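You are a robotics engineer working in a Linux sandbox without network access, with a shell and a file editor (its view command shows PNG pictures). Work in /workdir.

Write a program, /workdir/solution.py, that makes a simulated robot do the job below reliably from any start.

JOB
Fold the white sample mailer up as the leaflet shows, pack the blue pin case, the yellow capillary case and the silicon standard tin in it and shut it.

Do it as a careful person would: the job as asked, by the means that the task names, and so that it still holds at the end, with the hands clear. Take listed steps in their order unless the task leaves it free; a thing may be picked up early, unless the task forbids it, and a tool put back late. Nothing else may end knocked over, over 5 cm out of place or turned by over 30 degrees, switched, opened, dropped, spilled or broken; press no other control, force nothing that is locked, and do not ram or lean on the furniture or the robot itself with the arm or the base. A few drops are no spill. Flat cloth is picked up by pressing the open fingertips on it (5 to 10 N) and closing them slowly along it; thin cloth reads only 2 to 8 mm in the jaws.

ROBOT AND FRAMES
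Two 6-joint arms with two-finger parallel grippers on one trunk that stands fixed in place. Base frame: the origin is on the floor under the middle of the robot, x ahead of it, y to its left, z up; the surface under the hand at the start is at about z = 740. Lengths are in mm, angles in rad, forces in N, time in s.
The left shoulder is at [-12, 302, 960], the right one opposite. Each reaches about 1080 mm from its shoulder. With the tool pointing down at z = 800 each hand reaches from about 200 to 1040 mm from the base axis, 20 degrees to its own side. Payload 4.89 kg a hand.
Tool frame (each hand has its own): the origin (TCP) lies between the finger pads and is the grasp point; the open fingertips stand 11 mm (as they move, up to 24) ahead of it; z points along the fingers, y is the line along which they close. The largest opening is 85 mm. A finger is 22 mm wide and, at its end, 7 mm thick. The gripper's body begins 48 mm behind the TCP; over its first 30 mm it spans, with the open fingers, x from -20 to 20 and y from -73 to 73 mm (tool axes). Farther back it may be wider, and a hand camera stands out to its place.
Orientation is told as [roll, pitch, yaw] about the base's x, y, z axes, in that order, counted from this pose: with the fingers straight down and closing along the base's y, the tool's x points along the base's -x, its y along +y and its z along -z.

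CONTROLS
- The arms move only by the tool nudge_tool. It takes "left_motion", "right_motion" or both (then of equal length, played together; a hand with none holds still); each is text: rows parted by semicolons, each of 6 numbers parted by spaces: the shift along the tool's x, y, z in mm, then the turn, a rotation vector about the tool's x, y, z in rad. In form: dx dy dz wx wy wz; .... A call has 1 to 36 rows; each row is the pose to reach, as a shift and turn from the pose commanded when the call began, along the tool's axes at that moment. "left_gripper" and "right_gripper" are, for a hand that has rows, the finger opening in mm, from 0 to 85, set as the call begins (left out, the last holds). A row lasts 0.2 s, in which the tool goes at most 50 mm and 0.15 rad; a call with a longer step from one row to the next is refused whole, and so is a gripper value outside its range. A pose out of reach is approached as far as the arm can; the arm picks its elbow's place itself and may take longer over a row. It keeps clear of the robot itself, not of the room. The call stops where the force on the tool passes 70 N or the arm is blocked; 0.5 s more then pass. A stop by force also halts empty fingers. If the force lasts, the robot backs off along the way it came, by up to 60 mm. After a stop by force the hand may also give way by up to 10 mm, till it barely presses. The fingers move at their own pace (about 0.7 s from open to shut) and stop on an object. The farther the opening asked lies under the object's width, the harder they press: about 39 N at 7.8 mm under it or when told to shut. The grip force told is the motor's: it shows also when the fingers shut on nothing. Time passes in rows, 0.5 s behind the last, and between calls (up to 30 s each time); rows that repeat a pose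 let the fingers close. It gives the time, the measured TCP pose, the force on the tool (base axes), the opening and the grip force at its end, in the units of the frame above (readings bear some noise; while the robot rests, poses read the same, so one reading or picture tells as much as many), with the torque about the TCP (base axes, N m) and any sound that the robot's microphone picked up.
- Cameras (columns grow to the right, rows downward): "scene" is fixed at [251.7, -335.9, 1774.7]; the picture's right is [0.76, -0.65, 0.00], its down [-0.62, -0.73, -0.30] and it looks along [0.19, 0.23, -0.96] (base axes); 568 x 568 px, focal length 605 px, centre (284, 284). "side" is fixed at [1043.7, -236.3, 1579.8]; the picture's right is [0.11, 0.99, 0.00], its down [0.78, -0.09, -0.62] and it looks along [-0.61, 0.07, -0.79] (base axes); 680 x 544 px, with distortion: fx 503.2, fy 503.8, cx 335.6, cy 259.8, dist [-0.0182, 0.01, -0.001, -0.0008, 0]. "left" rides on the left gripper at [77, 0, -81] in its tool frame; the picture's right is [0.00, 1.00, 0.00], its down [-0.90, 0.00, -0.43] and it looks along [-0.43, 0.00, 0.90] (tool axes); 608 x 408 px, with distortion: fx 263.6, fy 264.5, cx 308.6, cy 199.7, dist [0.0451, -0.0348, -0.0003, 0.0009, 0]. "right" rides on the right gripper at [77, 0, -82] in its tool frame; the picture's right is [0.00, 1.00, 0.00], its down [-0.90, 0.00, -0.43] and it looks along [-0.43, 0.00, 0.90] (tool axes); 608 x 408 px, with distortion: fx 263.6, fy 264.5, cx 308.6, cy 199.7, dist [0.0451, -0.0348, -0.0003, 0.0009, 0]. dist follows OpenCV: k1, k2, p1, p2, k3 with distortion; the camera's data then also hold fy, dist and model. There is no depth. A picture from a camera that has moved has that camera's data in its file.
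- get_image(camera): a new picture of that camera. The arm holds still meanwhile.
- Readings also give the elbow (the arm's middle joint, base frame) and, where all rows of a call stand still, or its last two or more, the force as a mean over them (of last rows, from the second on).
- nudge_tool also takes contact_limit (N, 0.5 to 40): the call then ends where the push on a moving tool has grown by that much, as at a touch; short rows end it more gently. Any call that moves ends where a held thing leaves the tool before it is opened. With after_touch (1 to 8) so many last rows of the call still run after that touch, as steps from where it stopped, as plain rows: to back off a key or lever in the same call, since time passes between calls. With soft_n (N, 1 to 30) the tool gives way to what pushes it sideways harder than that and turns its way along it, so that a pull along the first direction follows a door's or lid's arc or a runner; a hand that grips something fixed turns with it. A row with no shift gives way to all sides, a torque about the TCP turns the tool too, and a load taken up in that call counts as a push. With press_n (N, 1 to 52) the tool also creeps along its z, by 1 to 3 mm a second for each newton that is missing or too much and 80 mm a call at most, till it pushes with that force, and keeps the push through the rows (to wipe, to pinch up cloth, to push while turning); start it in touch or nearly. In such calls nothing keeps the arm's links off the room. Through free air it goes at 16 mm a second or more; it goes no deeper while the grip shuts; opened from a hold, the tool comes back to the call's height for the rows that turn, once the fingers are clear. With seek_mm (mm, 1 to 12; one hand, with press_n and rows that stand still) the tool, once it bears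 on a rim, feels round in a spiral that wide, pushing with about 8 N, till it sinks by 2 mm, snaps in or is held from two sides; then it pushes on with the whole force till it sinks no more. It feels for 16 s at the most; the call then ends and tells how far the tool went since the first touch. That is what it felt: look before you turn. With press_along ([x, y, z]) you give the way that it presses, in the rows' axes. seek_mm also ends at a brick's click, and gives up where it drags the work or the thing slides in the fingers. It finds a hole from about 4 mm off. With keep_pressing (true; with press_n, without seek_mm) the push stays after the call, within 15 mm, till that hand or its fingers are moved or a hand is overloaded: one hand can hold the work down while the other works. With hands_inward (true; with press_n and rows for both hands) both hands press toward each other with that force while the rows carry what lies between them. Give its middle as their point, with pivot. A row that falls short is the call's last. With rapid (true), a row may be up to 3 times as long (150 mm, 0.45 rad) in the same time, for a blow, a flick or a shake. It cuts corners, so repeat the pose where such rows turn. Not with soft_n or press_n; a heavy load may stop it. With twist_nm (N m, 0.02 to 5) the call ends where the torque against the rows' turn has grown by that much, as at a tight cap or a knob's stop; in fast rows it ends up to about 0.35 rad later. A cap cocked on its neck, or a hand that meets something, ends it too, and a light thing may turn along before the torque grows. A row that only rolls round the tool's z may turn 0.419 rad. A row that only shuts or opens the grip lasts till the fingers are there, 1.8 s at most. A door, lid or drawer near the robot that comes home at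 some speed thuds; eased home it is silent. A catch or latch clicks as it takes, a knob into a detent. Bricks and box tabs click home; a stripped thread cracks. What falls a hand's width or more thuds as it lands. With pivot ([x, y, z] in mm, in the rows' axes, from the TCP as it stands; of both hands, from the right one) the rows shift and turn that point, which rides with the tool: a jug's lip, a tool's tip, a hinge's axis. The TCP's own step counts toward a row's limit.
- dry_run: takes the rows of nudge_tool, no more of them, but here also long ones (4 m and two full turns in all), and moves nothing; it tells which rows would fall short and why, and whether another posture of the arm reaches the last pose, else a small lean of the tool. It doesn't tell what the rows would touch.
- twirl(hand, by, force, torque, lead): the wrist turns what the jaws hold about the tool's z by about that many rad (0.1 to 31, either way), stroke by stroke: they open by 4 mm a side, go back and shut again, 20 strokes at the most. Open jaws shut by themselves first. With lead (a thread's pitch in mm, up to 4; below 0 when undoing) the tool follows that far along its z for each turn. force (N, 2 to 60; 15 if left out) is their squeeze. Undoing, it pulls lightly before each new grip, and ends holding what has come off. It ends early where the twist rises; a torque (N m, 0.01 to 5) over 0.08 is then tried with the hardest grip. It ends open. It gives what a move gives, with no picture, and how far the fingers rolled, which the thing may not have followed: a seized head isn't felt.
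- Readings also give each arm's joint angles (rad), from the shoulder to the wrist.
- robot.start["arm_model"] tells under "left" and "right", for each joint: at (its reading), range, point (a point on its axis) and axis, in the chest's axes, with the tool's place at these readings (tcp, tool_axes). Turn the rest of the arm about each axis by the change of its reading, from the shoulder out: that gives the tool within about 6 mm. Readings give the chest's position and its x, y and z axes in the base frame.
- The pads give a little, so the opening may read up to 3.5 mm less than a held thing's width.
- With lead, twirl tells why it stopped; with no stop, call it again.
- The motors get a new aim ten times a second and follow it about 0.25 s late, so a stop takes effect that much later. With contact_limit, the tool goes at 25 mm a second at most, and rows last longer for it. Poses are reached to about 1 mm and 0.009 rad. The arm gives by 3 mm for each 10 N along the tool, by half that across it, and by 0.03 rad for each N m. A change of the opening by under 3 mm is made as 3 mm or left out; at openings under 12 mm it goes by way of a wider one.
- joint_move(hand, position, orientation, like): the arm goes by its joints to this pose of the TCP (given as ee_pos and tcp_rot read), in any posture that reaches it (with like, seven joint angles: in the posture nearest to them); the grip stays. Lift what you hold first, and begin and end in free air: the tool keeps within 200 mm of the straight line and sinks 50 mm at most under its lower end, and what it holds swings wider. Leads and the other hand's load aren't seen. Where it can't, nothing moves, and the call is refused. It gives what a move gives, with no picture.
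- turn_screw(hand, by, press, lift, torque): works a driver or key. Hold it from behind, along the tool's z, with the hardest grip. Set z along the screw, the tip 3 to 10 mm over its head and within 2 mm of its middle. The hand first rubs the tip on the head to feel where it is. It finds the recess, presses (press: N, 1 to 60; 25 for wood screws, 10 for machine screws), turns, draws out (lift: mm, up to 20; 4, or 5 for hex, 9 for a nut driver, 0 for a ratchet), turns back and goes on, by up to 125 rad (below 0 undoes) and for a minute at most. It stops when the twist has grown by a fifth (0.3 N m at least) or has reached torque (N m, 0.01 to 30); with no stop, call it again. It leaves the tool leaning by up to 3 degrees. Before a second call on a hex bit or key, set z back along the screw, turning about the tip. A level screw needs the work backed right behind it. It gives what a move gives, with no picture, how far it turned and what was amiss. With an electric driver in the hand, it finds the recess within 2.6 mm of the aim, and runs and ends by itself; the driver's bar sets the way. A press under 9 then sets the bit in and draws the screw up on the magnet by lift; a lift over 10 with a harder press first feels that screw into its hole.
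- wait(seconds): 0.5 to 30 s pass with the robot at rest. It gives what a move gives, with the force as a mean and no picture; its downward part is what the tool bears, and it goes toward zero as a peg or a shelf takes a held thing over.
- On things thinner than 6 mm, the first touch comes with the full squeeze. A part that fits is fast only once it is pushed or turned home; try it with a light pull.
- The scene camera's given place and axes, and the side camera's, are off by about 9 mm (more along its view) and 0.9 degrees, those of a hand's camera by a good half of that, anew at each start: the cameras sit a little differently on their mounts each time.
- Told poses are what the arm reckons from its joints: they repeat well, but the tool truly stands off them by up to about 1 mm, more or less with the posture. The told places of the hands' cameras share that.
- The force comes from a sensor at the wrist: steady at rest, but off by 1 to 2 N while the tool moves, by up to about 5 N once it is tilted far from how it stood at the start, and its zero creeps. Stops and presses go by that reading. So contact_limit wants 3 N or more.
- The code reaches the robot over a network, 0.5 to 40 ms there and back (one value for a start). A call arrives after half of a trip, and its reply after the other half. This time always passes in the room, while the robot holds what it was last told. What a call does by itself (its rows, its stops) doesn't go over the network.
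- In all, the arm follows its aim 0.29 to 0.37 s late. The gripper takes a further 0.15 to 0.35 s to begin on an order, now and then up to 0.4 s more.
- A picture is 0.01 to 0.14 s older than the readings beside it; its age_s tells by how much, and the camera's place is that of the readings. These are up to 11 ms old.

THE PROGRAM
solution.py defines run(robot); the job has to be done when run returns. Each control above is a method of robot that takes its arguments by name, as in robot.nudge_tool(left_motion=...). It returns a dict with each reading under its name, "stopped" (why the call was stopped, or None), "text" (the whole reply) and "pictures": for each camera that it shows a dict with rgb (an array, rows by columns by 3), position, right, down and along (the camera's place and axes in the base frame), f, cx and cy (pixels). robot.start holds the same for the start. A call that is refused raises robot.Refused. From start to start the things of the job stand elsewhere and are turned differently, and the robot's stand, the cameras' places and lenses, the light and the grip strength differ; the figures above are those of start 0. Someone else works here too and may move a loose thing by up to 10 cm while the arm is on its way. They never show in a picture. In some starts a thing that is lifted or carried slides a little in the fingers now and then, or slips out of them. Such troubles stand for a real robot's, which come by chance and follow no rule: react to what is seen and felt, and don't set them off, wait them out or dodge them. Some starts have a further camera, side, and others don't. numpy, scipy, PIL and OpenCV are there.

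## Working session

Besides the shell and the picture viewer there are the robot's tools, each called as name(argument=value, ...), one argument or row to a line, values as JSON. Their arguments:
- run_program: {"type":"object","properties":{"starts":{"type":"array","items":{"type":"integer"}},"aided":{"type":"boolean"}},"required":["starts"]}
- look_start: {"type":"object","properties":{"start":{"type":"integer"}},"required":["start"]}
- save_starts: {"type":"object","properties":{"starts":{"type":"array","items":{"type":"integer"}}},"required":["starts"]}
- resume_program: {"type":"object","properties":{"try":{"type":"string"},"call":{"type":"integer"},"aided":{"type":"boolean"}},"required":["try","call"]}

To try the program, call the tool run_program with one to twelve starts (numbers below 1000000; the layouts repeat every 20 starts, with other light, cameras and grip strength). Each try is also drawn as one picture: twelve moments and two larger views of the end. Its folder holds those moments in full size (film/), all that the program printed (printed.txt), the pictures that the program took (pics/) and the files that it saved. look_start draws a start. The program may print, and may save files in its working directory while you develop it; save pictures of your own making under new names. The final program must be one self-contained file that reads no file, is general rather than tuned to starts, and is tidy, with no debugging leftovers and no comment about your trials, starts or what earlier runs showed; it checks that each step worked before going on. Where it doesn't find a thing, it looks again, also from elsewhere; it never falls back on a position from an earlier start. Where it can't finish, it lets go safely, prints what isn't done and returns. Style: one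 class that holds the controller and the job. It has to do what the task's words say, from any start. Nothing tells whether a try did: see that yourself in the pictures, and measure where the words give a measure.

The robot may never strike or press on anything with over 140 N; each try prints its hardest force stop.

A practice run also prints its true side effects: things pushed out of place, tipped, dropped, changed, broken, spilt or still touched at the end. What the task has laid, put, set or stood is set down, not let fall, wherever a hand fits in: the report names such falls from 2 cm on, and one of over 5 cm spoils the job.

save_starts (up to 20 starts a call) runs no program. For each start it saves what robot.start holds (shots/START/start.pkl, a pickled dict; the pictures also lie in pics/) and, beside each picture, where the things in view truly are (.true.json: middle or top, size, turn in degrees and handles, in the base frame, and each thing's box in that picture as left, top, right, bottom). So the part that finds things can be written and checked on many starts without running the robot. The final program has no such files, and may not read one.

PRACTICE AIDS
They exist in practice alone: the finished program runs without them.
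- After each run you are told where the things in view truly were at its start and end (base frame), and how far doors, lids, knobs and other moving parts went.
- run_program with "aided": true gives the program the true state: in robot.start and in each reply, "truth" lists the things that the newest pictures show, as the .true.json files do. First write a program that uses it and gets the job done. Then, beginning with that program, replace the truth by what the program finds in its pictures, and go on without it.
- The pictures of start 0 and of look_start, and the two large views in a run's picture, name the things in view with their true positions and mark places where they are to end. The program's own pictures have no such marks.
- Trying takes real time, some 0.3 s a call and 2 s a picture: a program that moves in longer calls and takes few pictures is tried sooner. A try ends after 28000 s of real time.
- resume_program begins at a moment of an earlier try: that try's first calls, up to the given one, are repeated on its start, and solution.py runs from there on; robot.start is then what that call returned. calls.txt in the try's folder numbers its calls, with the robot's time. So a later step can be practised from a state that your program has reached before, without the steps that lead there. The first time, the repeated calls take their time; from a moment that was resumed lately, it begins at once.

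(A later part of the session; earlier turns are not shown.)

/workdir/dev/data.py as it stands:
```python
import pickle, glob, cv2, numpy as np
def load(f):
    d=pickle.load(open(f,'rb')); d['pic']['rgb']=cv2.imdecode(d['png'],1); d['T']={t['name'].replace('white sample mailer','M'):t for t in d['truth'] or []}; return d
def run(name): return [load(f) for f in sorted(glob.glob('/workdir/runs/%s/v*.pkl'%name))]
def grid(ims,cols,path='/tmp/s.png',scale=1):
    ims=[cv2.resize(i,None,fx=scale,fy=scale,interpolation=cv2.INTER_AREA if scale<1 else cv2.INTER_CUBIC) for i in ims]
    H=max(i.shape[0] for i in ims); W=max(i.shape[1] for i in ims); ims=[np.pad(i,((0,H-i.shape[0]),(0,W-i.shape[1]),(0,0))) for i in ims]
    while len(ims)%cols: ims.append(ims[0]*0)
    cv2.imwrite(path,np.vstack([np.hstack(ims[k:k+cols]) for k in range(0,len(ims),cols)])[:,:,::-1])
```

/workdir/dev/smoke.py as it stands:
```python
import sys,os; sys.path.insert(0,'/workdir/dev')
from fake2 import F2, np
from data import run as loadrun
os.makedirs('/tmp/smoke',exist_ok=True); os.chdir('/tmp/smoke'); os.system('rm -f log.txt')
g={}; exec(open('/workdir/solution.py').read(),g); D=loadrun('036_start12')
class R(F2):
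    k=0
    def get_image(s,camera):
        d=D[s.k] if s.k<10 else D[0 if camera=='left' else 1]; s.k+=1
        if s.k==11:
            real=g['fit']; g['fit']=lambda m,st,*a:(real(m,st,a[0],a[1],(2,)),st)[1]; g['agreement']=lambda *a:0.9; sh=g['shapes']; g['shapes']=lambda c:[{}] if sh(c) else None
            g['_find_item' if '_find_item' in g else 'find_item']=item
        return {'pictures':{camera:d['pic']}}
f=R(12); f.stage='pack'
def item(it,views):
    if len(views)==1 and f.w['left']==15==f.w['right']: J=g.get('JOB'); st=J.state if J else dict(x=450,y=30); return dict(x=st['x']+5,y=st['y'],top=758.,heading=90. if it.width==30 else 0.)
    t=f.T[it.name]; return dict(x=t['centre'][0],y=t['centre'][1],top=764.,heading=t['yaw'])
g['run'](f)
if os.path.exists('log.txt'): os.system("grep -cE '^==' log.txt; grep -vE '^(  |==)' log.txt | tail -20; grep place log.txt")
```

```bash
cd /workdir && cat src/b_vision.py; cat dev/wrap.py
```

```text
# ---------------------------------------------------------------- finding edges in pictures

def make_view(picture, hand):
    """A picture freed of distortion, with its camera and the derivatives by which edges are found."""
    lens = np.array([[picture['f'], 0, picture['cx']], [0, picture.get('fy', picture['f']), picture['cy']], [0, 0, 1]])
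    rgb = cv2.undistort(np.ascontiguousarray(picture['rgb']), lens, np.array(picture.get('dist', np.zeros(5)), float))
    log = np.log(rgb.astype(np.float32) + 10)
    log -= np.median(log[log.mean(2) >= np.median(log.mean(2))], 0)
    light = cv2.GaussianBlur(log.mean(2), (0, 0), 0.8)
    warmth = cv2.GaussianBlur(log[..., 0] - log[..., 2], (0, 0), 1.2)
    black = ((light < np.percentile(light, 70) - 0.75) & (np.abs(warmth) < 0.45)).astype(np.uint8)
    hidden = cv2.dilate(cv2.morphologyEx(black, cv2.MORPH_OPEN, np.ones((7, 7))) | (rgb.max(2) == 0), np.ones((9, 9)))

    def derive(image, *orders):
        return [cv2.Sobel(image, -1, dx, dy) / (8 if dx + dy == 1 else 4) for dx, dy in orders]
    return SimpleNamespace(
        hand=hand, lens=lens, log=log, shown=1 - hidden.astype(np.float32),
        slopes=np.dstack(derive(light, (1, 0), (0, 1)) + derive(1.5 * warmth, (1, 0), (0, 1))),
        bends=np.dstack(derive(light, (2, 0), (1, 1), (0, 2))), position=np.array(picture['position'], float),
        axes=np.array([picture['right'], picture['down'], picture['along']], float))


def mounted(view, mount):
    """A view's camera, corrected by its mount's shift (mm), turn (degrees) and zoom (per cent)."""
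    zoom = np.diag([1 + mount[6] / 100, 1 + mount[6] / 100, 1])
    return SimpleNamespace(place=view.position + mount[:3] @ view.axes, matrix=view.lens @ zoom @ turn(mount[3:6], 1) @ view.axes)


def pixels(camera, points):
    seen = (points - camera.place) @ camera.matrix.T
    return seen[..., :2] / np.maximum(seen[..., 2:], 1)


def sample(image, uv):
    uv = np.ascontiguousarray(np.clip(uv, -9, 9999), np.float32)
    return cv2.remap(image, uv.reshape(len(uv), -1, 2), None, cv2.INTER_LINEAR).reshape(uv.shape[:-1] + image.shape[2:])


def step_strength(slopes, nx, ny):
    """How sharply light and warmth change along the direction (nx, ny)."""
    lx, ly, wx, wy = np.moveaxis(slopes, -1, 0)
    return np.maximum(np.hypot(lx * nx + ly * ny, wx * nx + wy * ny) - 0.7 * np.abs(lx * ny - ly * nx), 0)


def line_strength(bends, nx, ny):
    """How strong a dark line runs across the direction (nx, ny)."""
    xx, xy, yy = np.moveaxis(bends, -1, 0)
    return np.maximum(0.6 * (xx * nx * nx + 2 * xy * nx * ny + yy * ny * ny), 0)


def clearness(strength):
    return strength ** 2 / (strength ** 2 + 0.02 ** 2)


def edge_normals(camera, points, along):
    """The normals in the picture of edges through the points; zero for an edge that is seen end on."""
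    normal = (pixels(camera, points + along) - pixels(camera, points))[:, ::-1] * [1, -1]
    length = np.linalg.norm(normal, axis=1, keepdims=True)
    return normal / np.maximum(length, 1e-6) * (length > 0.2)


def mailer_marks(state, camera):
    """The points of the mailer's edges that it turns to a camera. Cut edges show as dark lines, the others as steps."""
    spins, shifts = frames(state)
    spin = spins[EDGES.panel]
    points = np.einsum('nij,nj->ni', spin, EDGES.point) + shifts[EDGES.panel]
    out, face, ray = np.einsum('nij,nj->ni', spin, EDGES.out), spin[:, :, 2], camera.place - points
    ray /= np.linalg.norm(ray, axis=1, keepdims=True)
    normal = edge_normals(camera, points, np.cross(out, face))
    thickness = np.abs(((pixels(camera, points + CARD * face) - pixels(camera, points)) * normal).sum(1))
    line = (EDGES.kind == SLOT) | (EDGES.kind == CUT) & ((ray * out).sum(1) > 0) & (thickness > 1.1)
    shown = normal.any(1) & ((EDGES.kind < 0) | (np.abs([state.get(name, 0) for name in NAMES])[EDGES.kind] > 35))
    for index, (_, _, outline) in enumerate(PANELS.values()):
        start, way = (points - shifts[index]) @ spins[index], ray @ spins[index]
        reach = -start[:, 2] / np.where(np.abs(way[:, 2]) < 1e-6, 1e-6, way[:, 2])
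        shown &= ~((reach > 2) & (EDGES.panel != index) & within(outline, start + reach[:, None] * way, 1.5))
    local = (EDGES.point + (~line * np.sign((ray * face).sum(1)))[:, None] * CARD / 2 * UP)[shown]
    panel = EDGES.panel[shown]

    def place(state):
        spins, shifts = frames(state)
        return np.einsum('nij,nj->ni', spins[panel], local) + shifts[panel]
    return SimpleNamespace(place=place, normal=normal[shown], line=line[shown])


def item_marks(item, state, camera):
    """The points of a case's outline as a camera sees it, or of the tin's top edge, since its bright side hardly shows."""
    rim, out = dots(item.outline, 3.0)
    spin, middle = turn(UP, state['heading']), np.array([state['x'], state['y'], state['top']])
    near = (((camera.place - middle) @ spin - rim) * out).sum(1, keepdims=True) > 0
    local = rim - 0.4 * out - (near & (not item.round)) * (THICK * UP + 0.7 * out)

    def place(state):
        return local @ turn(UP, state['heading']).T + [state['x'], state['y'], state['top']]
    return SimpleNamespace(place=place, normal=edge_normals(camera, place(state), np.cross(out, UP) @ spin.T),
                           line=np.zeros(len(local), bool))


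def match(view, camera, marks, state, reach):
    """Looks along the marks' normals for edges: where these lie, how clear they are, and which marks the view shows."""
    uv = pixels(camera, marks.place(state))
    offsets = np.arange(-reach - 0.5, reach + 0.6, 0.5)
    scan, (nx, ny) = uv[:, None] + offsets[:, None] * marks.normal[:, None], marks.normal.T[..., None]
    strength = sample(view.shown, scan) * np.where(marks.line[:, None], line_strength(sample(view.bends, scan), nx, ny),
                                                   step_strength(sample(view.slopes, scan), nx, ny))
    before, here, after, offsets = strength[:, :-2], strength[:, 1:-1], strength[:, 2:], offsets[1:-1]
    peak = clearness(here) * ((here > before) & (here >= after))
    best = np.arange(len(uv)), np.argmax(peak * here ** 0.3 * np.exp(-0.5 * (offsets / reach) ** 2), axis=1)
    vertex = 0.25 * (after - before)[best] / np.maximum((2 * here - before - after)[best], 1e-6)
    offset, shown = offsets[best[1]] + np.clip(vertex, -0.25, 0.25), sample(view.shown, uv) > 0.9
    return SimpleNamespace(uv=uv + offset[:, None] * marks.normal, offset=offset, clear=peak[best] * shown, shown=shown)


def support(model, state, views, reach=1.5):
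    """How many marks of a model the views show, and how many of these lie on clear edges."""
    found = [match(view, view.camera, model(state, view.camera), state, reach) for view in views]
    return (sum(one.shown.sum() for one in found),
            sum((one.clear * np.exp(-0.5 * (one.offset / reach) ** 2)).sum() for one in found))


def merit(model, state, views, reach=2.5):
    shown, met = support(model, state, views, reach)
    return met - 0.4 * shown


def agreement(model, state, views):
    shown, met = support(model, state, views)
    return met / (shown + 5)


def fit(model, state, free, views, reaches, mounts=None):
    """Moves the free values of a state till the model lies on the views' edges. Mounts, if given, are corrected too."""
    hands = list(mounts or {})
    prior = np.r_[[state[name] for name in free], np.zeros(7 * len(hands))]
    spread = np.r_[[5 if name in PANELS else 10 for name in free], [6, 6, 6, 0.7, 0.7, 0.7, 0.3] * len(hands)]
    values = np.concatenate([prior[:len(free)]] + [mounts[hand] for hand in hands])

    def unpack(values):
        trial = dict(zip(hands, values[len(free):].reshape(-1, 7)))
        return {**state, **dict(zip(free, values))}, [mounted(view, trial[view.hand]) if hands else view.camera for view in views]

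    for reach in reaches:
        now, cameras = unpack(values)
        marks = [model(now, camera) for camera in cameras]
        found = [match(view, camera, one, now, reach) for view, camera, one in zip(views, cameras, marks)]

        def misfit(values):
            trial, cameras = unpack(values)
            off = np.concatenate([edges.clear * ((pixels(camera, one.place(trial)) - edges.uv) * one.normal).sum(1)
                                  for camera, one, edges in zip(cameras, marks, found)])
            softened = np.sign(off) * reach / 4 * np.sqrt(np.log1p((4 * off / reach) ** 2))
            return np.r_[(values - prior) / spread, softened]
        values = least_squares(misfit, values, x_scale=spread, max_nfev=12).x
    if hands:
        mounts.update(zip(hands, values[len(free):].reshape(-1, 7)))
        for view in views:
            view.camera = mounted(view, mounts[view.hand])
    return unpack(values)[0]


def search(model, state, views, span, step, angles, count):
    """The best few places of a model within a span of where the state has it, turned by any of the angles."""
    steps = np.arange(-span, span + 0.1, step)
    shifts = np.stack(np.meshgrid(steps, steps, [0.0], indexing='ij'), -1).reshape(-1, 3)
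    scores = np.zeros((len(angles), len(shifts)), np.float32)
    for view in views:
        height, width = view.shown.shape
        maps = []
        for angle in np.arange(12) * np.pi / 12:
            clear = cv2.dilate(clearness(step_strength(view.slopes, np.cos(angle), np.sin(angle))).astype(np.float32), np.ones((5, 5)))
            maps.append(np.pad((cv2.GaussianBlur(clear, (0, 0), 2) - cv2.GaussianBlur(clear, (0, 0), 14)) * view.shown, 1))
        maps, moved = np.array(maps), (shifts @ view.camera.matrix.T).astype(np.float32)
        for score, angle in zip(scores, angles):
            turned = {**state, 'heading': state['heading'] + angle}
            marks = model(turned, view.camera)
            some = slice(None, None, 1 + len(marks.normal) // 250)
            seen = ((marks.place(turned)[some] - view.camera.place) @ view.camera.matrix.T).astype(np.float32)[:, None] + moved
            u, v = np.moveaxis(seen[..., :2] / np.maximum(seen[..., 2:], 1), -1, 0) + 1.5
            way = np.round(np.arctan2(marks.normal[some, 1], marks.normal[some, 0]) * 12 / np.pi).astype(int) % 12
            score += maps[way[:, None], np.clip(v, 0, height + 1).astype(int), np.clip(u, 0, width + 1).astype(int)].mean(0)
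    scores = scores.reshape(len(angles), len(steps), len(steps))
    peaks = np.argwhere(scores == maximum_filter(scores, 5))
    return [{**state, 'heading': state['heading'] + angles[k], 'x': state['x'] + steps[i], 'y': state['y'] + steps[j]}
            for k, i, j in peaks[np.argsort(-scores[tuple(peaks.T)])[:count]]]


def coloured_places(item, view):
    """Where on the table patches of an item's colour and size lie."""
    tinted = item.tint(*np.moveaxis(cv2.GaussianBlur(view.log, (0, 0), 0.7), -1, 0)).astype(np.uint8)
    _, _, stats, middles = cv2.connectedComponentsWithStats(cv2.morphologyEx(tinted, cv2.MORPH_CLOSE, np.ones((5, 5))))
    for area, middle in zip(stats[1:, cv2.CC_STAT_AREA], middles[1:]):
        ray = np.linalg.solve(view.camera.matrix, [*middle, 1])
        fall = max(-ray[2], 1e-3)
        depth = (view.camera.place[2] - ITEM_TOP) / fall
        x, y, _ = view.camera.place + depth * ray
        if item.patch[0] < area * (depth / view.lens[0, 0]) ** 2 / fall < item.patch[1] and 200 < x < 850 and abs(y) < 700:
            yield x, y


def has_colour(item, state, view):
    """Whether a view shows an item's colour on its top."""
    grid = np.stack(np.meshgrid(np.arange(-49, 50, 2), np.arange(-25, 26, 2), [0]), -1).reshape(-1, 3)
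    points = grid[within(item.outline, grid, -1)] @ turn(UP, state['heading']).T + [state['x'], state['y'], state['top']]
    return item.tint(*sample(view.log, pixels(view.camera, points)).T).mean() > (0.02 if item.round else 0.25)


def find_item(item, views):
    """The item as the best of the views shows it, or None."""
    model, angles = partial(item_marks, item), [0] if item.round else np.arange(-90, 90, 5)
    free, found = ['x', 'y', 'top'] + ['heading'] * (not item.round), []
    for view in views:
        for x, y in coloured_places(item, view):
            for trial in search(model, {'x': x, 'y': y, 'top': ITEM_TOP, 'heading': 0}, [view], 27, 3, angles, 4):
                trial = fit(model, trial, free, [view], (4, 3, 2))
                if agreement(model, trial, [view]) > (0.6 if item.round else 0.73) and has_colour(item, trial, view):
                    found.append((merit(model, trial, [view], 1.5), trial))
    return max(found, key=lambda pair: pair[0])[1] if found else None


def bare_table(state, views):
    """A function that tells how far points are from anything but bare table, from views of the flat blank."""
    corner, pitch = np.array([100.0, -600.0]), 4.0
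    grid = np.dstack([corner + pitch * np.moveaxis(np.mgrid[:180, :300], 0, -1), np.full((180, 300), TABLE)])
    local = (grid - [state['x'], state['y'], TABLE]) @ turn(UP, state['heading'])
    under, around = (np.any([within(outline, local, margin) for _, _, outline in PANELS.values()], 0) for margin in (6, 25))
    votes, looks = np.zeros(under.shape), np.zeros(under.shape)
    for view in views:
        uv = pixels(view.camera, grid)
        shown, colour = sample(view.shown, uv) > 0.9, sample(cv2.GaussianBlur(view.log, (0, 0), 1.5), uv)
        if (shown & around & ~under).any():
            colour = colour - np.median(colour[shown & around & ~under], 0)
            votes += shown & (np.abs(colour[..., 0] - colour[..., 2]) < 0.06) & (np.abs(colour.mean(2)) < 0.4)
            looks += shown
    bare = cv2.medianBlur((under | (votes > 0.4 * looks)).astype(np.uint8), 3)
    room = pitch * (distance_transform_edt(np.pad(bare, 1))[1:-1, 1:-1] - 0.5)

    def room_at(points):
        index = np.clip(np.round((points - corner) / pitch).astype(int), 0, np.array(room.shape) - 1)
        return room[index[..., 0], index[..., 1]]
    return room_at


# ================================================================ dev only
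import pickle, zlib, base64, time, traceback, builtins
np.set_printoptions(suppress=True, precision=1, linewidth=200)


def print(*a):
    with open('log.txt', 'a') as f: f.write(' '.join(map(str, a)) + '\n')


ABBR = {n: ''.join(w[0] for w in n.split()[:-1]) + n.split()[-1][:3].title() for n in NAMES[1:]}
TRUE = {'front': 'front wall', 'back': 'back wall', 'lid': 'lid', 'tuck': 'tuck flap'}
for _s in HAND.values():
    TRUE.update({f'{_s} {a}': f'{_s} {b}' for a, b in (('back ear', 'back ear'), ('front ear', 'front ear'), ('wing', 'lid wing'), ('wall', 'outer wall'), ('ridge', 'wall top'), ('liner', 'inner wall'))})


class Ear:
    def __init__(self, robot, calls): self.r = robot; self.start = robot.start; self.Refused = robot.Refused; self.calls = calls; self.T = {}; self.clock = robot.start.get('clock', 0)
    def __getattr__(self, name):
        def call(**k):
            reply = getattr(self.r, name)(**k); self.calls += 1; self.clock = reply.get('clock', self.clock)
            for t in reply.get('truth') or []: self.T[t['name'].replace('white sample mailer', 'M')] = dict(t, when=self.calls)
            odd = [l for l in reply.get('text', '').split('\n') if l.strip() and not l.startswith(('left_', 'right_', 'chest', 'clock', 'stops so far')) and 'joints allow' not in l and 'as was asked' not in l]
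            if odd and name != 'get_image': print('     > c%d' % self.calls, ' | '.join(odd)[:200])
            return reply
        return call


class Dev(MailerPacker):
    def __init__(self, robot, resume=None, watch=()):
        if resume and 'left_ee_pos' not in robot.start: robot.start.update(pickle.loads(zlib.decompress(base64.b64decode(resume)))['now'])
        super().__init__(Ear(robot, 0)); self.finished = set(); self.watch = watch; self.resumed = bool(resume); self.stack = []
        if resume:
            d = pickle.loads(zlib.decompress(base64.b64decode(resume)))
            self.robot.calls = d['calls']; self.state, self.mounts, self.free, self.place, self.finished, room = (d[k] for k in ('state', 'mounts', 'free', 'place', 'finished', 'room'))
            self.room = room
            self.room_at = lambda P: room[tuple(np.moveaxis(np.clip(np.round((P - [100, -600]) / 4).astype(int), 0, np.array(room.shape) - 1), -1, 0))].astype(float)

    def tag(self): return 'c%d t%.0f' % (self.robot.calls, self.robot.clock)

    def checkpoint(self):
        pickle.dump(dict(now={k: v for k, v in self.now.items() if k.startswith(('left_', 'right_'))}, calls=self.robot.calls, state=self.state, mounts=self.mounts, free=self.free, place=self.place, finished=self.finished, room=self.room), open('ck%03d.pkl' % self.robot.calls, 'wb'))

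    def truth(self, back=2):
        T = {k: v for k, v in self.robot.T.items() if v['when'] > self.robot.calls - back}
        t = {n: T['M ' + TRUE[n]]['now'] for n in TRUE if 'now' in T.get('M ' + TRUE[n], {})}
        if 'M' in T: t.update(x=T['M']['centre'][0], y=T['M']['centre'][1], heading=(T['M']['yaw'] + 270) % 360 - 180)
        return t

    def report(self, what, views):
        s, t = self.state, self.truth()
        show = lambda n, tol: ('%.0f' % s[n]) + ('(%.0f)' % t[n] if n in t and abs(t[n] - s[n]) > tol else '')
        print('  %s %s a%.2f' % (what, self.tag(), agreement(mailer_marks, s, views)), *[show(n, 1.5) for n in POSE],
              *['%s=%s' % (ABBR[n], show(n, 3)) for n in self.free if what == 'OBS' and (abs(s[n]) > 3 or abs(t.get(n, 0)) > 3) or n in self.creases])

    def look(self, side):
        view = super().look(side); self.last = getattr(self, 'last', [None])[-1:] + [view]
        pickle.dump(dict(state=self.state, mounts=self.mounts, free=self.free, side=side, other=self.measured(-side), truth=self.truth(1),
                         things={k: v for k, v in self.robot.T.items() if v['when'] == self.robot.calls}), open('v%03d.pkl' % self.robot.calls, 'wb'))
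        return view

    def survey(self):
        if self.resumed: return
        super().survey(); self.creases = ()
        self.room = np.clip(self.room_at(np.array([100., -600]) + 4 * np.moveaxis(np.mgrid[:180, :300], 0, -1)), 0, 100).astype(np.uint8)
        self.report('OBS', self.last[-1:]); print('  mounts', *[np.round(m, 1) for m in self.mounts.values()])

    def observe(self, creases=()):
        self.creases = creases
        try: super().observe(creases)
        finally: self.report('OBS', self.last)

    def glance(self, side, *creases):
        self.creases = creases
        try: super().glance(side, *creases)
        finally: self.report('gl' + HAND[side][0], self.last[-1:])

    def choose_place(self):
        if self.place is not None: return self.place
        p = super().choose_place(); print('  place', p); return p

    def key(self, act): return act.__name__ if not isinstance(act, partial) else '%s %s' % (act.func.__name__, getattr(act.args[0], 'name', act.args[0]))

    def fold(self, act, *a):
        if self.key(act) not in self.finished: super().fold(act, *a)

    def achieve(self, act, done, creases):
        key = self.key(act)
        if key in self.finished: return
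        if key in getattr(self, 'stop', ()): raise SystemExit
        def logged():
            print('== %s %s' % (key, self.tag())); self.checkpoint(); act()
        super().achieve(logged, done, creases); self.finished.add(key)

    def slide(self):
        print('== slide', self.tag()); self.checkpoint(); super().slide()

    def drive(self, paths, opening=None, step=40.0, **options):
        import sys
        f, names = sys._getframe(1), []
        while f and len(names) < 5: names.append(f.f_code.co_name); f = f.f_back
        try: return super().drive(paths, opening, step, **options)
        finally:
            side = next(iter(paths)); F = self.reading(side, 'ft_force') @ self.axes
            who = next((n for n in names if n not in ('move', 'travel', 'follow', 'push', 'grip', 'drive')), '')
            if who in self.watch or 'press_n' in options and who in ('press_down', 'meet_edge', 'hold_wall') or 'contact_limit' in options and who != 'meet_edge' or np.linalg.norm(F) > 12 and 'press_n' not in options:
                t = ''
                if who in self.watch:
                    self.robot.get_image(camera='scene'); t = ' '.join('%s=%.0f' % (ABBR.get(k, k), v) for k, v in self.truth(1).items() if k in POSE or k in self.free and abs(v) > 3)
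                print('     %s %s c%d F' % (who, HAND[side][0], self.robot.calls), np.round(F), 'tip', np.round(self.where(side, tip(float(self.reading(side, 'grip_width'))))), 'w%.0f' % self.reading(side, 'grip_width'), t)


_find_item = find_item
def find_item(item, views):
    f = _find_item(item, views); t = JOB.robot.T.get(item.name)
    print('  item', item.name[:6], JOB.tag(), f and np.round([f['x'], f['y'], f['top'], f['heading']], 1), f and 'a%.2f' % max(agreement(partial(item_marks, item), f, [v]) for v in views), t and (t['centre'], t['yaw'], t['tilt']))
    return f


def run(robot):
    global JOB
    JOB = Dev(robot, RESUME.get(round(float(robot.start['clock']), 1)) if RESUME else None, WATCH); JOB.stop = STOP
    try: JOB.run()
    except SystemExit: pass
    except Exception: print(traceback.format_exc())
    print('END', JOB.tag())
```

```bash
cd /workdir && sed -n 276,316p src/c_job.py; cat dev/fake.py | head -100; cat dev/build.py dev/lg.sh
```

```text
    def hold_ridge(self, side):
        """Presses on top of a finished side wall, leaning away from the lid's wings."""
        axes, offset = tool(side * -90, 0, side * 28), tip(58) + [-5, 0, 0]
        self.travel(side, [self.at((-12, side * 125, 170), axes, offset)], 58)
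        self.glance(side)
        self.travel(side, [self.at((-12, side * 88.5, z), axes, offset) for z in (100, 76)])
        self.press_down(side, offset, 68, 28)

    def meet_edge(self, side, edge, axes, corner, facing, newtons):
        """Sets a shut fingertip on the table beside a point of a flap's edge, and presses it against that edge."""
        start = edge - 5 * facing
        self.travel(side, [self.at((*start[:2], z), axes, corner) for z in (60, 5)], 0)
        if not self.move(side, [self.at((*start[:2], -6), axes, corner)], step=2, contact_limit=4):
            raise Trouble('the fingertip did not meet the table')
        self.push(side, [self.aim[side]] * 5, facing, 4)
        self.push(side, [self.aim[side]] * 12, facing, newtons)
        if (self.where(side, corner) - edge) @ facing > 9:
            raise Trouble("the fingertip missed the flap's edge")

    def raise_by_end(self, side, crease, flat, radius):
        """Lifts a flap that lies flat, by the friction of a fingertip pressed against its far edge."""
        flat = np.array(flat, float)
        self.meet_edge(side, crease + radius * flat, tool(), foremost(tool(), -flat), -flat, 17)
        for low, high, rows in ((0, 10, 8), (10, 26, 9), (26, 46, 8), (46, 66, 7)):
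            arc = [swing(crease, flat, UP, radius, angle)[0] for angle in np.linspace(low, high, rows + 1)]
            self.push(side, [self.shifted(side, point - arc[0]) for point in arc[1:]], 2 * crease - arc[0] - arc[-1], 17)
        self.travel(side, [self.shifted(side, 12 * UP + away * flat) for away in (0, 55)])

    def raise_by_side(self, side, crease, flat, radius, axes, facing, newtons, last):
        """Lifts a flap that lies flat, by the friction of a fingertip pressed against its side edge."""
        flat, facing = np.array(flat, float), np.array(facing, float)
        corner = foremost(axes, facing) + foremost(axes, -flat) - tip()
        self.meet_edge(side, crease + radius * flat, axes, corner, facing, newtons)
        for low, high, rows in ((0, 12, 10), (12, last, 26), (last, 0.55 * last, 10)):
            arc = [swing(crease, flat, UP, radius, angle)[0] for angle in np.linspace(low, high, rows + 1)]
            self.push(side, [self.shifted(side, point - arc[0]) for point in arc[1:]], facing, newtons)
        self.travel(side, [self.shifted(side, -20 * facing)], step=5)

    # ---- the long walls

import sys; sys.path.insert(0,'/workdir/dev')
from geo import *
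import importlib.util
D=np.diag([-1.,1,-1])
def rod(a,t):
    K=np.array([[0,-a[2],a[1]],[a[2],0,-a[0]],[-a[1],a[0],0]]); return np.eye(3)+np.sin(t)*K+(1-np.cos(t))*K@K
class FArm(Arm):
    def fk(s,q):
        R=np.eye(3); t=np.zeros(3); P=[]; s.A=[]
        for k in range(6):
            P.append(R@s.pt[k]+t); a=s.ax[k]/np.linalg.norm(s.ax[k]); s.A.append(R@a); Rk=rod(a,q[k]-s.q0[k])
            t=t+R@(s.pt[k]-Rk@s.pt[k]); R=R@Rk
        return R@s.tcp+t,R@s.Rt,np.array(P)
    def ik(s,p,R,q):
        q=q.copy()
        for i in range(6):
            a,b,P=s.fk(q); E=R@b.T; e=np.r_[(p-a)/200,0.5*np.array([E[2,1]-E[1,2],E[0,2]-E[2,0],E[1,0]-E[0,1]])]
            if np.linalg.norm(e)<2e-3: break
            A=np.array(s.A); J=np.vstack([np.cross(A,a-P).T/200,A.T]); q+=np.linalg.solve(J.T@J+1e-4*np.eye(6),J.T@e)
        return q,np.linalg.norm(e)
class Fake:
    class Refused(Exception): pass
    def __init__(s,n,dang=0):
        s.start,s.T=layout(n); s.arm={h:FArm(s.start,h) for h in ('left','right')}; s.q={h:a.q0.copy() for h,a in s.arm.items()}
        s.pose={h:(np.array(s.start[h+'_ee_pos'],float),Rot.from_euler('xyz',s.start[h+'_tcp_rot']).as_matrix()@D) for h in s.arm}
        s.w={h:85 for h in s.arm}; s.worst={}; s.stage=''; s.t=0; s.geo={}
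        m=s.T['white sample mailer']; a=np.radians(m['yaw']+90); s.c=np.array(m['centre'][:2]); s.a=a
        P=np.vstack([v[3] for v in PAN.values()]); s.xmax=(P[:,0]*np.cos(a)-P[:,1]*np.sin(a)).max()+s.c[0]
        for h in s.arm: s.update(h)
    def update(s,h):
        s.q[h],e=s.arm[h].ik(*s.pose[h],s.q[h]); H=hand(*s.pose[h],s.w[h]); s.geo[h]=(armpts(s.arm[h],s.q[h]),np.vstack(list(H.values()))[::5]); return e
    def rec(s,k,v,info=''):
        k=(s.stage,k)
        if k not in s.worst or v<s.worst[k][0]: s.worst[k]=(v,info,s.t)
    def obst(s,P):
        out={}
        t=s.T.get('mailer leaflet'); 
        if t:
            b=np.radians(t['yaw']+90); d=P[:,:2]-t['centre'][:2]; u=d@[np.cos(b),np.sin(b)]+96.5; v=np.abs(d@[-np.sin(b),np.cos(b)])-210
        else: u=P[:,0]-s.xmax; v=np.abs(P[:,1]+100)-260
        z=P[:,2]-740; out['stand']=np.max([(z*193-u*265)/328-5,v,z-265,-u],0).min()
        for k in ('laundry basket','dispatch board','standards board'):
            t=s.T.get(k)
            if t:
                b=np.radians(t['yaw']); d=P[:,:2]-t['centre'][:2]
                out[k[:8]]=np.max([np.abs(d@[np.cos(b),np.sin(b)])-t['size'][0]/2,np.abs(d@[-np.sin(b),np.cos(b)])-t['size'][1]/2,z-(90 if k[0]=='l' else 24)],0).min()
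        return out
    def nudge_tool(s,**a):
        rows={h:np.array([[float(x) for x in r.split()] for r in a[h+'_motion'].split(';')]) for h in s.arm if h+'_motion' in a}
        base=dict(s.pose); n=len(next(iter(rows.values()))); assert n<=36; stopped=None
        for h in rows: s.w[h]=a.get(h+'_gripper',s.w[h])
        for i in range(n):
            s.t+=0.2
            for h,r in rows.items():
                p0,R0=base[h]; p=p0+R0@r[i,:3]; R=R0@Rot.from_rotvec(r[i,3:]).as_matrix()
                if 'press_along' in a and i==n-1 and not r.any(): p=p+R0@np.array(a['press_along'])*8
                assert np.linalg.norm(p-s.pose[h][0])<=58.1
                s.pose[h]=(p,R)
                if 'contact_limit' in a and (grip(s.w[h])['pad']@R.T+p)[:,2].min()<740.5: stopped='as much as was asked'
                e=s.update(h); q=s.q[h]; g=s.arm[h].rng
                m=np.minimum(q-g[:,0],g[:,1]-q); s.rec('joint',np.degrees(m.min()) if e<0.01 else -99,h[0]+str(m.argmin()))
                s.rec('wristsing',np.degrees(np.arcsin(abs(np.sin(q[4])))),h[0])
                for k,v in s.obst(s.geo[h][1]).items(): s.rec(k,v,h[0])
                A=np.vstack([v for k,v in s.geo[h][0].items() if k!='w3'])
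                for k,v in s.obst(A).items(): s.rec(k,v-55,h[0]+'arm')
                s.rec('armz',A[:,2].min()-740-55,h[0])
            (a1,h1),(a2,h2)=s.geo['left'],s.geo['right']
            d=min((np.linalg.norm(x[::2,None]-y[::2],axis=-1).min()-(115 if 'fore' in (i,j) else 100),i+j) for i,x in a1.items() for j,y in a2.items()); s.rec('arms',*d)
            t1,t2=cKDTree(h1),cKDTree(h2); s.rec('hands',t1.query(h2[::2],distance_upper_bound=100)[0].min())
            s.rec('armhand',min(t1.query(np.vstack([a2['fore'],a2['w1'],a2['w2']]),distance_upper_bound=200)[0].min(),t2.query(np.vstack([a1['fore'],a1['w1'],a1['w2']]),distance_upper_bound=200)[0].min())-60)
            if stopped: break
        s.t+=0.5
        return s.reply(stopped)
    def reply(s,stopped=None):
        r={'stopped':stopped,'text':'','clock':s.t}
        for h,(p,R) in s.pose.items(): r.update({h+'_ee_pos':p,h+'_tcp_rot':Rot.from_matrix(R@D).as_euler('xyz'),h+'_ft_force':[0,0,0],h+'_grip_width':s.w[h],h+'_grasp_force':0})
        return r
    def wait(s,seconds): s.t+=seconds; return s.reply()
LIM={'joint':10,'wristsing':20,'stand':15,'laundry ':10,'dispatch':3,'standard':3,'arms':20,'hands':4,'armhand':15,'armz':30}
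def check(n,script,src):
    g={}; exec(src,g); g['print']=lambda *a:None
    f=Fake(n)
    class J(g['Steps']):
        def locate(s,*a,**k): pass
        def show(s,*a): pass
        def look(s,*a): pass
        def note(s,*a): pass
    j=J(f); j.origin=np.array([*f.c,740.]); j.axes=rod([0,0,1],f.a); g['j']=j
    for l in script:
        f.stage=l[2:22]; exec(l,g)
    return '%d(%.0f) t=%.0f '%(n,np.degrees(f.a),f.t)+' | '.join('%s %s %.0f %s@%.0f'%(k[0],k[1],*v) for k,v in f.worst.items() if v[0]<LIM[k[1]])
if __name__=='__main__':
    from multiprocessing import Pool
    src=open('/workdir/dev/core.py').read()+open('/workdir/dev/steps.py').read()
    ns=range(20) if len(sys.argv)<3 else eval(sys.argv[2])
    with Pool(2) as p:
        for r in p.starmap(check,[(n,sys.argv[1].split('; '),src) for n in ns]): print(r)
"""build.py final | dev [ck=RUN:CALL] [watch=a,b] [stop=key,key]"""
import sys,glob,zlib,base64,re
src=''.join(open('/workdir/src/'+f).read() for f in ('a_model.py','b_vision.py','c_job.py'))
if sys.argv[1]=='dev':
    o=dict(a.split('=',1) for a in sys.argv[2:]); res={}
    for ck in filter(None,o.get('ck','').split(',')):
        run,c=ck.split(':'); d=glob.glob('/workdir/runs/%s*'%run)[0]
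        res=base64.b64encode(zlib.compress(open('%s/ck%03d.pkl'%(d,int(c)),'rb').read())).decode()
    w=open('/workdir/dev/wrap.py').read().replace("RESUME.get(round(float(robot.start['clock']), 1)) if RESUME else None","RESUME")
    src+=w+'\nRESUME=%r\nWATCH=%r\nSTOP=%r\n'%(res or None,o.get('watch','').split(',') if o.get('watch') else [],o.get('stop','').split(','))+(open(o['extra']).read() if 'extra' in o else '')
open('/workdir/solution.py','w').write(src); compile(src,'solution.py','exec'); print('built',len(src.split('\n')))
#!/bin/bash
# lg.sh RUN [pattern]: compact logs
for d in /workdir/runs/$1*; do echo "## $(basename $d)"; grep -E "${2:-.}" $d/log.txt | cut -c1-${3:-210}; done
```

```bash
cd /workdir && sed -i "s/np.array(a\['press_along'\])\*8/np.array(a['press_along'])*(8 if abs((R0@np.array(a['press_along']))[2])>0.9 else 3)/" dev/fake.py && python3 dev/build.py final && timeout 300 python3 dev/smoke.py | tail -5; python3 dev/build.py dev watch=raise_by_end,raise_by_side
```

```text
built 1145
Not done (it did not work in four attempts): pack the tin and the two cases; fold the lid's wings and tuck; shut the lid.
built 1276
```

run_program(
  starts=[7,13,12],
  aided=true,
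)

```text
start 7: the program ran to its end; ended at 367 s after 187 calls; force stops 0; side effects: none; picture: runs/040_start7/film.png
truly, at the start (base frame, mm): white sample mailer middle [360.0, -43.0, 741.0], turned -76.0 degrees; blue pin case middle [550.0, -373.0, 756.0], turned -31.0 degrees; white sample mailer inside top [364.0, -42.0, 743.0], turned -76.0 degrees; yellow capillary case middle [509.0, -442.0, 756.0], turned -31.0 degrees; silicon standard tin middle [500.0, 213.0, 756.0], turned -65.0 degrees; white sample mailer tuck flap middle [602.0, 18.0, 741.0], turned to -0.0 degrees (shut 90.0, open 0.0); white sample mailer lid middle [524.0, -1.0, 741.0], turned to -0.0 degrees (shut 90.0, open 0.0); white sample mailer left lid wing middle [499.0, 97.0, 741.0], turned to 0.0 degrees (shut 90.0, open 0.0); white sample mailer back wall middle [443.0, -22.0, 741.0], turned to -0.0 degrees (shut 90.0, open 0.0); white sample mailer right lid wing middle [549.0, -101.0, 741.0], turned to 0.0 degrees (shut 90.0, open 0.0); white sample mailer left back ear middle [415.0, 82.0, 741.0], turned to 0.0 degrees (shut 90.0, open 0.0); mailer leaflet middle [754.0, -136.0, 873.0], turned -93.0 degrees; standards board middle [491.0, 209.0, 744.0], turned -65.0 degrees; white sample mailer right back ear middle [468.0, -127.0, 741.0], turned to 0.0 degrees (shut 90.0, open 0.0); dispatch board middle [527.0, -412.0, 744.0], turned -31.0 degrees; white sample mailer right inner wall middle [408.0, -233.0, 741.0], turned to -0.0 degrees (shut 90.0, open 0.0)
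truly, at the end (base frame, mm): white sample mailer middle [398.0, -49.0, 742.0], turned -82.0 degrees; blue pin case middle [550.0, -373.0, 756.0], turned -31.0 degrees; white sample mailer inside top [402.0, -48.0, 743.0], turned -82.0 degrees; yellow capillary case middle [509.0, -442.0, 756.0], turned -31.0 degrees; silicon standard tin middle [500.0, 213.0, 756.0], turned -65.0 degrees; white sample mailer left lid wing middle [470.0, 65.0, 853.0], turned to -0.1 degrees (shut 90.0, open 0.0); white sample mailer right lid wing middle [499.0, -137.0, 853.0], turned to 1.3 degrees (shut 90.0, open 0.0); white sample mailer tuck flap middle [508.0, -32.0, 930.0], turned to 1.1 degrees (shut 90.0, open 0.0); white sample mailer right front ear middle [372.0, -142.0, 779.0], turned to 82.6 degrees (shut 90.0, open 0.0); white sample mailer left back ear middle [443.0, 67.0, 772.0], turned to -0.9 degrees (shut 90.0, open 0.0); white sample mailer left inner wall middle [369.0, 145.0, 742.0], turned to 0.4 degrees (shut 90.0, open 0.0); white sample mailer left front ear middle [319.0, 48.0, 772.0], turned to -6.5 degrees (shut 90.0, open 0.0); white sample mailer lid middle [485.0, -36.0, 854.0], turned to 0.5 degrees (shut 90.0, open 0.0); white sample mailer right inner wall middle [427.0, -243.0, 742.0], turned to -0.0 degrees (shut 90.0, open 0.0); white sample mailer left wall top middle [374.0, 109.0, 742.0], turned to 0.2 degrees (shut 90.0, open 0.0); white sample mailer right back ear middle [450.0, -129.0, 779.0], turned to 84.3 degrees (shut 90.0, open 0.0)
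truly, parts that move: white sample mailer tuck flap turns from 90 (shut) to 0 (open) degrees: -0 at the start, -0 to 1.5 on the way, 1.1 at the end; white sample mailer lid turns from 90 (shut) to 0 (open) degrees: -0 at the start, -0.9 to 9.8 on the way, 0.5 at the end; white sample mailer left lid wing turns from 90 (shut) to 0 (open) degrees: 0 at the start, -0.1 to 0 on the way, -0.1 at the end; white sample mailer back wall turns from 90 (shut) to 0 (open) degrees: -0 at the start, -0 to 142.1 on the way, 71.8 at the end; white sample mailer right lid wing turns from 90 (shut) to 0 (open) degrees: 0 at the start, 0 to 1.4 on the way, 1.3 at the end; white sample mailer left back ear turns from 90 (shut) to 0 (open) degrees: 0 at the start, -12.3 to 0 on the way, -0.9 at the end; white sample mailer right back ear turns from 90 (shut) to 0 (open) degrees: 0 at the start, -12.3 to 151.4 on the way, 84.3 at the end; white sample mailer right inner wall turns from 90 (shut) to 0 (open) degrees: -0 at the start, -0 to -0 on the way, -0 at the end

start 13: the program ran to its end; ended at 167 s after 106 calls; force stops 1, the hardest at 70 N; side effects: none; picture: runs/040_start13/film.png
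truly, at the start (base frame, mm): white sample mailer middle [406.0, 83.0, 741.0], turned -140.0 degrees; blue pin case middle [484.0, -327.0, 756.0], turned 114.0 degrees; white sample mailer inside top [409.0, 80.0, 743.0], turned -140.0 degrees; yellow capillary case middle [557.0, -295.0, 756.0], turned 114.0 degrees; silicon standard tin middle [498.0, 331.0, 756.0], turned -151.0 degrees; dispatch board middle [525.0, -309.0, 744.0], turned 114.0 degrees; blue lab t-shirt middle [777.0, 339.0, 788.0], its own corners (two of the hem, then the upper outer ends) [[769.0, 433.0, 748.0], [796.0, 328.0, 746.0], [648.0, 418.0, 756.0], [837.0, 408.0, 745.0]], the middle of its top edge [745.0, 228.0, 748.0], 12% lying open; white sample mailer left inner wall middle [557.0, 209.0, 741.0], turned to -0.0 degrees (shut 90.0, open 0.0); laundry basket middle [755.0, 330.0, 785.0], turned -180.0 degrees; mailer leaflet middle [773.0, -28.0, 873.0], turned -95.0 degrees; lint-free cloth middle [617.0, -598.0, 851.0], its own corners [[712.0, -662.0, 851.0], [681.0, -508.0, 852.0], [526.0, -536.0, 853.0], [557.0, -690.0, 851.0]], 100% lying open; white sample mailer left wall top middle [529.0, 185.0, 741.0], turned to -0.0 degrees (shut 90.0, open 0.0); sponge middle [810.0, -600.0, 866.0]; standards board middle [494.0, 340.0, 744.0], turned -151.0 degrees; white sample mailer left outer wall middle [500.0, 161.0, 741.0], turned to -0.0 degrees (shut 90.0, open 0.0); white sample mailer tuck flap middle [566.0, -109.0, 741.0], turned to -0.0 degrees (shut 90.0, open 0.0)
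truly, at the end (base frame, mm): white sample mailer middle [420.0, 69.0, 742.0], turned -142.0 degrees; blue pin case middle [484.0, -327.0, 756.0], turned 114.0 degrees; white sample mailer inside top [422.0, 66.0, 743.0], turned -142.0 degrees; yellow capillary case middle [557.0, -295.0, 756.0], turned 114.0 degrees; silicon standard tin middle [498.0, 331.0, 756.0], turned -151.0 degrees; white sample mailer left front ear middle [458.0, 196.0, 762.0], turned to 0.0 degrees (shut 90.0, open 0.0); white sample mailer right lid wing middle [443.0, -127.0, 742.0], turned to 0.0 degrees (shut 90.0, open 0.0); white sample mailer right back ear middle [386.0, -64.0, 742.0], turned to 0.2 degrees (shut 90.0, open 0.0); standards board middle [494.0, 340.0, 744.0], turned -151.0 degrees; white sample mailer front wall middle [372.0, 131.0, 762.0], turned to 38.1 degrees (shut 90.0, open 0.0); white sample mailer right wall top middle [294.0, -29.0, 742.0], turned to -0.0 degrees (shut 90.0, open 0.0); white sample mailer right inner wall middle [265.0, -51.0, 742.0], turned to -0.0 degrees (shut 90.0, open 0.0); white sample mailer lid middle [524.0, -65.0, 742.0], turned to -0.0 degrees (shut 90.0, open 0.0); white sample mailer right outer wall middle [323.0, -6.0, 742.0], turned to 0.1 degrees (shut 90.0, open 0.0); white sample mailer back wall middle [472.0, 1.0, 742.0], turned to 0.0 degrees (shut 90.0, open 0.0); white sample mailer tuck flap middle [573.0, -129.0, 742.0], turned to 0.0 degrees (shut 90.0, open 0.0)
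truly, parts that move: white sample mailer left inner wall turns from 90 (shut) to 0 (open) degrees: -0 at the start, -0 to -0 on the way, 0 at the end; white sample mailer left wall top turns from 90 (shut) to 0 (open) degrees: -0 at the start, -0 to -0 on the way, 0 at the end; white sample mailer left outer wall turns from 90 (shut) to 0 (open) degrees: -0 at the start, -0 to 0.1 on the way, 0 at the end; white sample mailer tuck flap turns from 90 (shut) to 0 (open) degrees: -0 at the start, -0 to -0 on the way, 0 at the end; white sample mailer left front ear turns from 90 (shut) to 0 (open) degrees: -0 at the start, -0 to -0 on the way, 0 at the end; white sample mailer front wall turns from 90 (shut) to 0 (open) degrees: 0 at the start, 0 to 80 on the way, 38.1 at the end; white sample mailer right lid wing turns from 90 (shut) to 0 (open) degrees: 0 at the start, 0 to 0 on the way, 0 at the end; white sample mailer right back ear turns from 90 (shut) to 0 (open) degrees: 0 at the start, 0 to 0.2 on the way, 0.2 at the end

start 12: the program ran to its end; ended at 306 s after 162 calls; force stops 0; side effects: none; picture: runs/040_start12/film.png
truly, at the start (base frame, mm): white sample mailer middle [466.0, 17.0, 741.0], turned -90.0 degrees; blue pin case middle [616.0, -293.0, 756.0], turned -92.0 degrees; white sample mailer inside top [470.0, 17.0, 743.0], turned -90.0 degrees; yellow capillary case middle [536.0, -290.0, 756.0], turned -92.0 degrees; silicon standard tin middle [590.0, 328.0, 756.0], turned 141.0 degrees; dispatch board middle [571.0, -291.0, 744.0], turned -92.0 degrees; lint-free cloth middle [716.0, -548.0, 851.0], its own corners [[811.0, -612.0, 851.0], [781.0, -458.0, 852.0], [626.0, -486.0, 853.0], [657.0, -640.0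, 851.0]], 100% lying open; white sample mailer left lid wing middle [634.0, 120.0, 741.0], turned to 0.0 degrees (shut 90.0, open 0.0); white sample mailer left back ear middle [549.0, 125.0, 741.0], turned to 0.0 degrees (shut 90.0, open 0.0); standards board middle [597.0, 336.0, 744.0], turned 141.0 degrees; white sample mailer right inner wall middle [468.0, -179.0, 741.0], turned to -0.0 degrees (shut 90.0, open 0.0); white sample mailer left inner wall middle [464.0, 213.0, 741.0], turned to -0.0 degrees (shut 90.0, open 0.0); white sample mailer left wall top middle [465.0, 177.0, 741.0], turned to -0.0 degrees (shut 90.0, open 0.0); white sample mailer left outer wall middle [465.0, 139.0, 741.0], turned to -0.0 degrees (shut 90.0, open 0.0); white sample mailer right wall top middle [468.0, -143.0, 741.0], turned to -0.0 degrees (shut 90.0, open 0.0); white sample mailer lid middle [636.0, 18.0, 741.0], turned to -0.0 degrees (shut 90.0, open 0.0)
truly, at the end (base frame, mm): white sample mailer middle [419.0, 70.0, 741.0], turned -89.0 degrees; blue pin case middle [616.0, -293.0, 756.0], turned -92.0 degrees; white sample mailer inside top [423.0, 70.0, 743.0], turned -89.0 degrees; yellow capillary case middle [536.0, -290.0, 756.0], turned -92.0 degrees; silicon standard tin middle [590.0, 328.0, 756.0], turned 141.0 degrees; white sample mailer left lid wing middle [502.0, 173.0, 854.0], turned to 0.0 degrees (shut 90.0, open 0.0); white sample mailer right lid wing middle [504.0, -31.0, 854.0], turned to 1.3 degrees (shut 90.0, open 0.0); white sample mailer tuck flap middle [525.0, 71.0, 932.0], turned to 1.1 degrees (shut 90.0, open 0.0); white sample mailer right front ear middle [381.0, -19.0, 779.0], turned to 82.4 degrees (shut 90.0, open 0.0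); white sample mailer left front ear middle [354.0, 176.0, 772.0], turned to -6.8 degrees (shut 90.0, open 0.0); white sample mailer right inner wall middle [422.0, -126.0, 742.0], turned to 0.0 degrees (shut 90.0, open 0.0); white sample mailer left inner wall middle [416.0, 266.0, 742.0], turned to 0.4 degrees (shut 90.0, open 0.0); white sample mailer right back ear middle [459.0, -16.0, 779.0], turned to 86.9 degrees (shut 90.0, open 0.0); white sample mailer left back ear middle [479.0, 178.0, 773.0], turned to -1.0 degrees (shut 90.0, open 0.0); white sample mailer right wall top middle [422.0, -90.0, 742.0], turned to 0.1 degrees (shut 90.0, open 0.0); white sample mailer left wall top middle [417.0, 230.0, 742.0], turned to 0.2 degrees (shut 90.0, open 0.0)
truly, parts that move: white sample mailer left lid wing turns from 90 (shut) to 0 (open) degrees: 0 at the start, 0 to 0 on the way, 0 at the end; white sample mailer left back ear turns from 90 (shut) to 0 (open) degrees: 0 at the start, -14.6 to 0.1 on the way, -1 at the end; white sample mailer right inner wall turns from 90 (shut) to 0 (open) degrees: -0 at the start, -0 to -0 on the way, 0 at the end; white sample mailer left inner wall turns from 90 (shut) to 0 (open) degrees: -0 at the start, -0 to 0.5 on the way, 0.4 at the end; white sample mailer left wall top turns from 90 (shut) to 0 (open) degrees: -0 at the start, -0.4 to 0.2 on the way, 0.2 at the end; white sample mailer left outer wall turns from 90 (shut) to 0 (open) degrees: -0 at the start, -0.1 to 0.3 on the way, -0 at the end; white sample mailer right wall top turns from 90 (shut) to 0 (open) degrees: -0 at the start, -0 to 0.1 on the way, 0.1 at the end; white sample mailer lid turns from 90 (shut) to 0 (open) degrees: -0 at the start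, -0 to 10.3 on the way, 0.6 at the end
```

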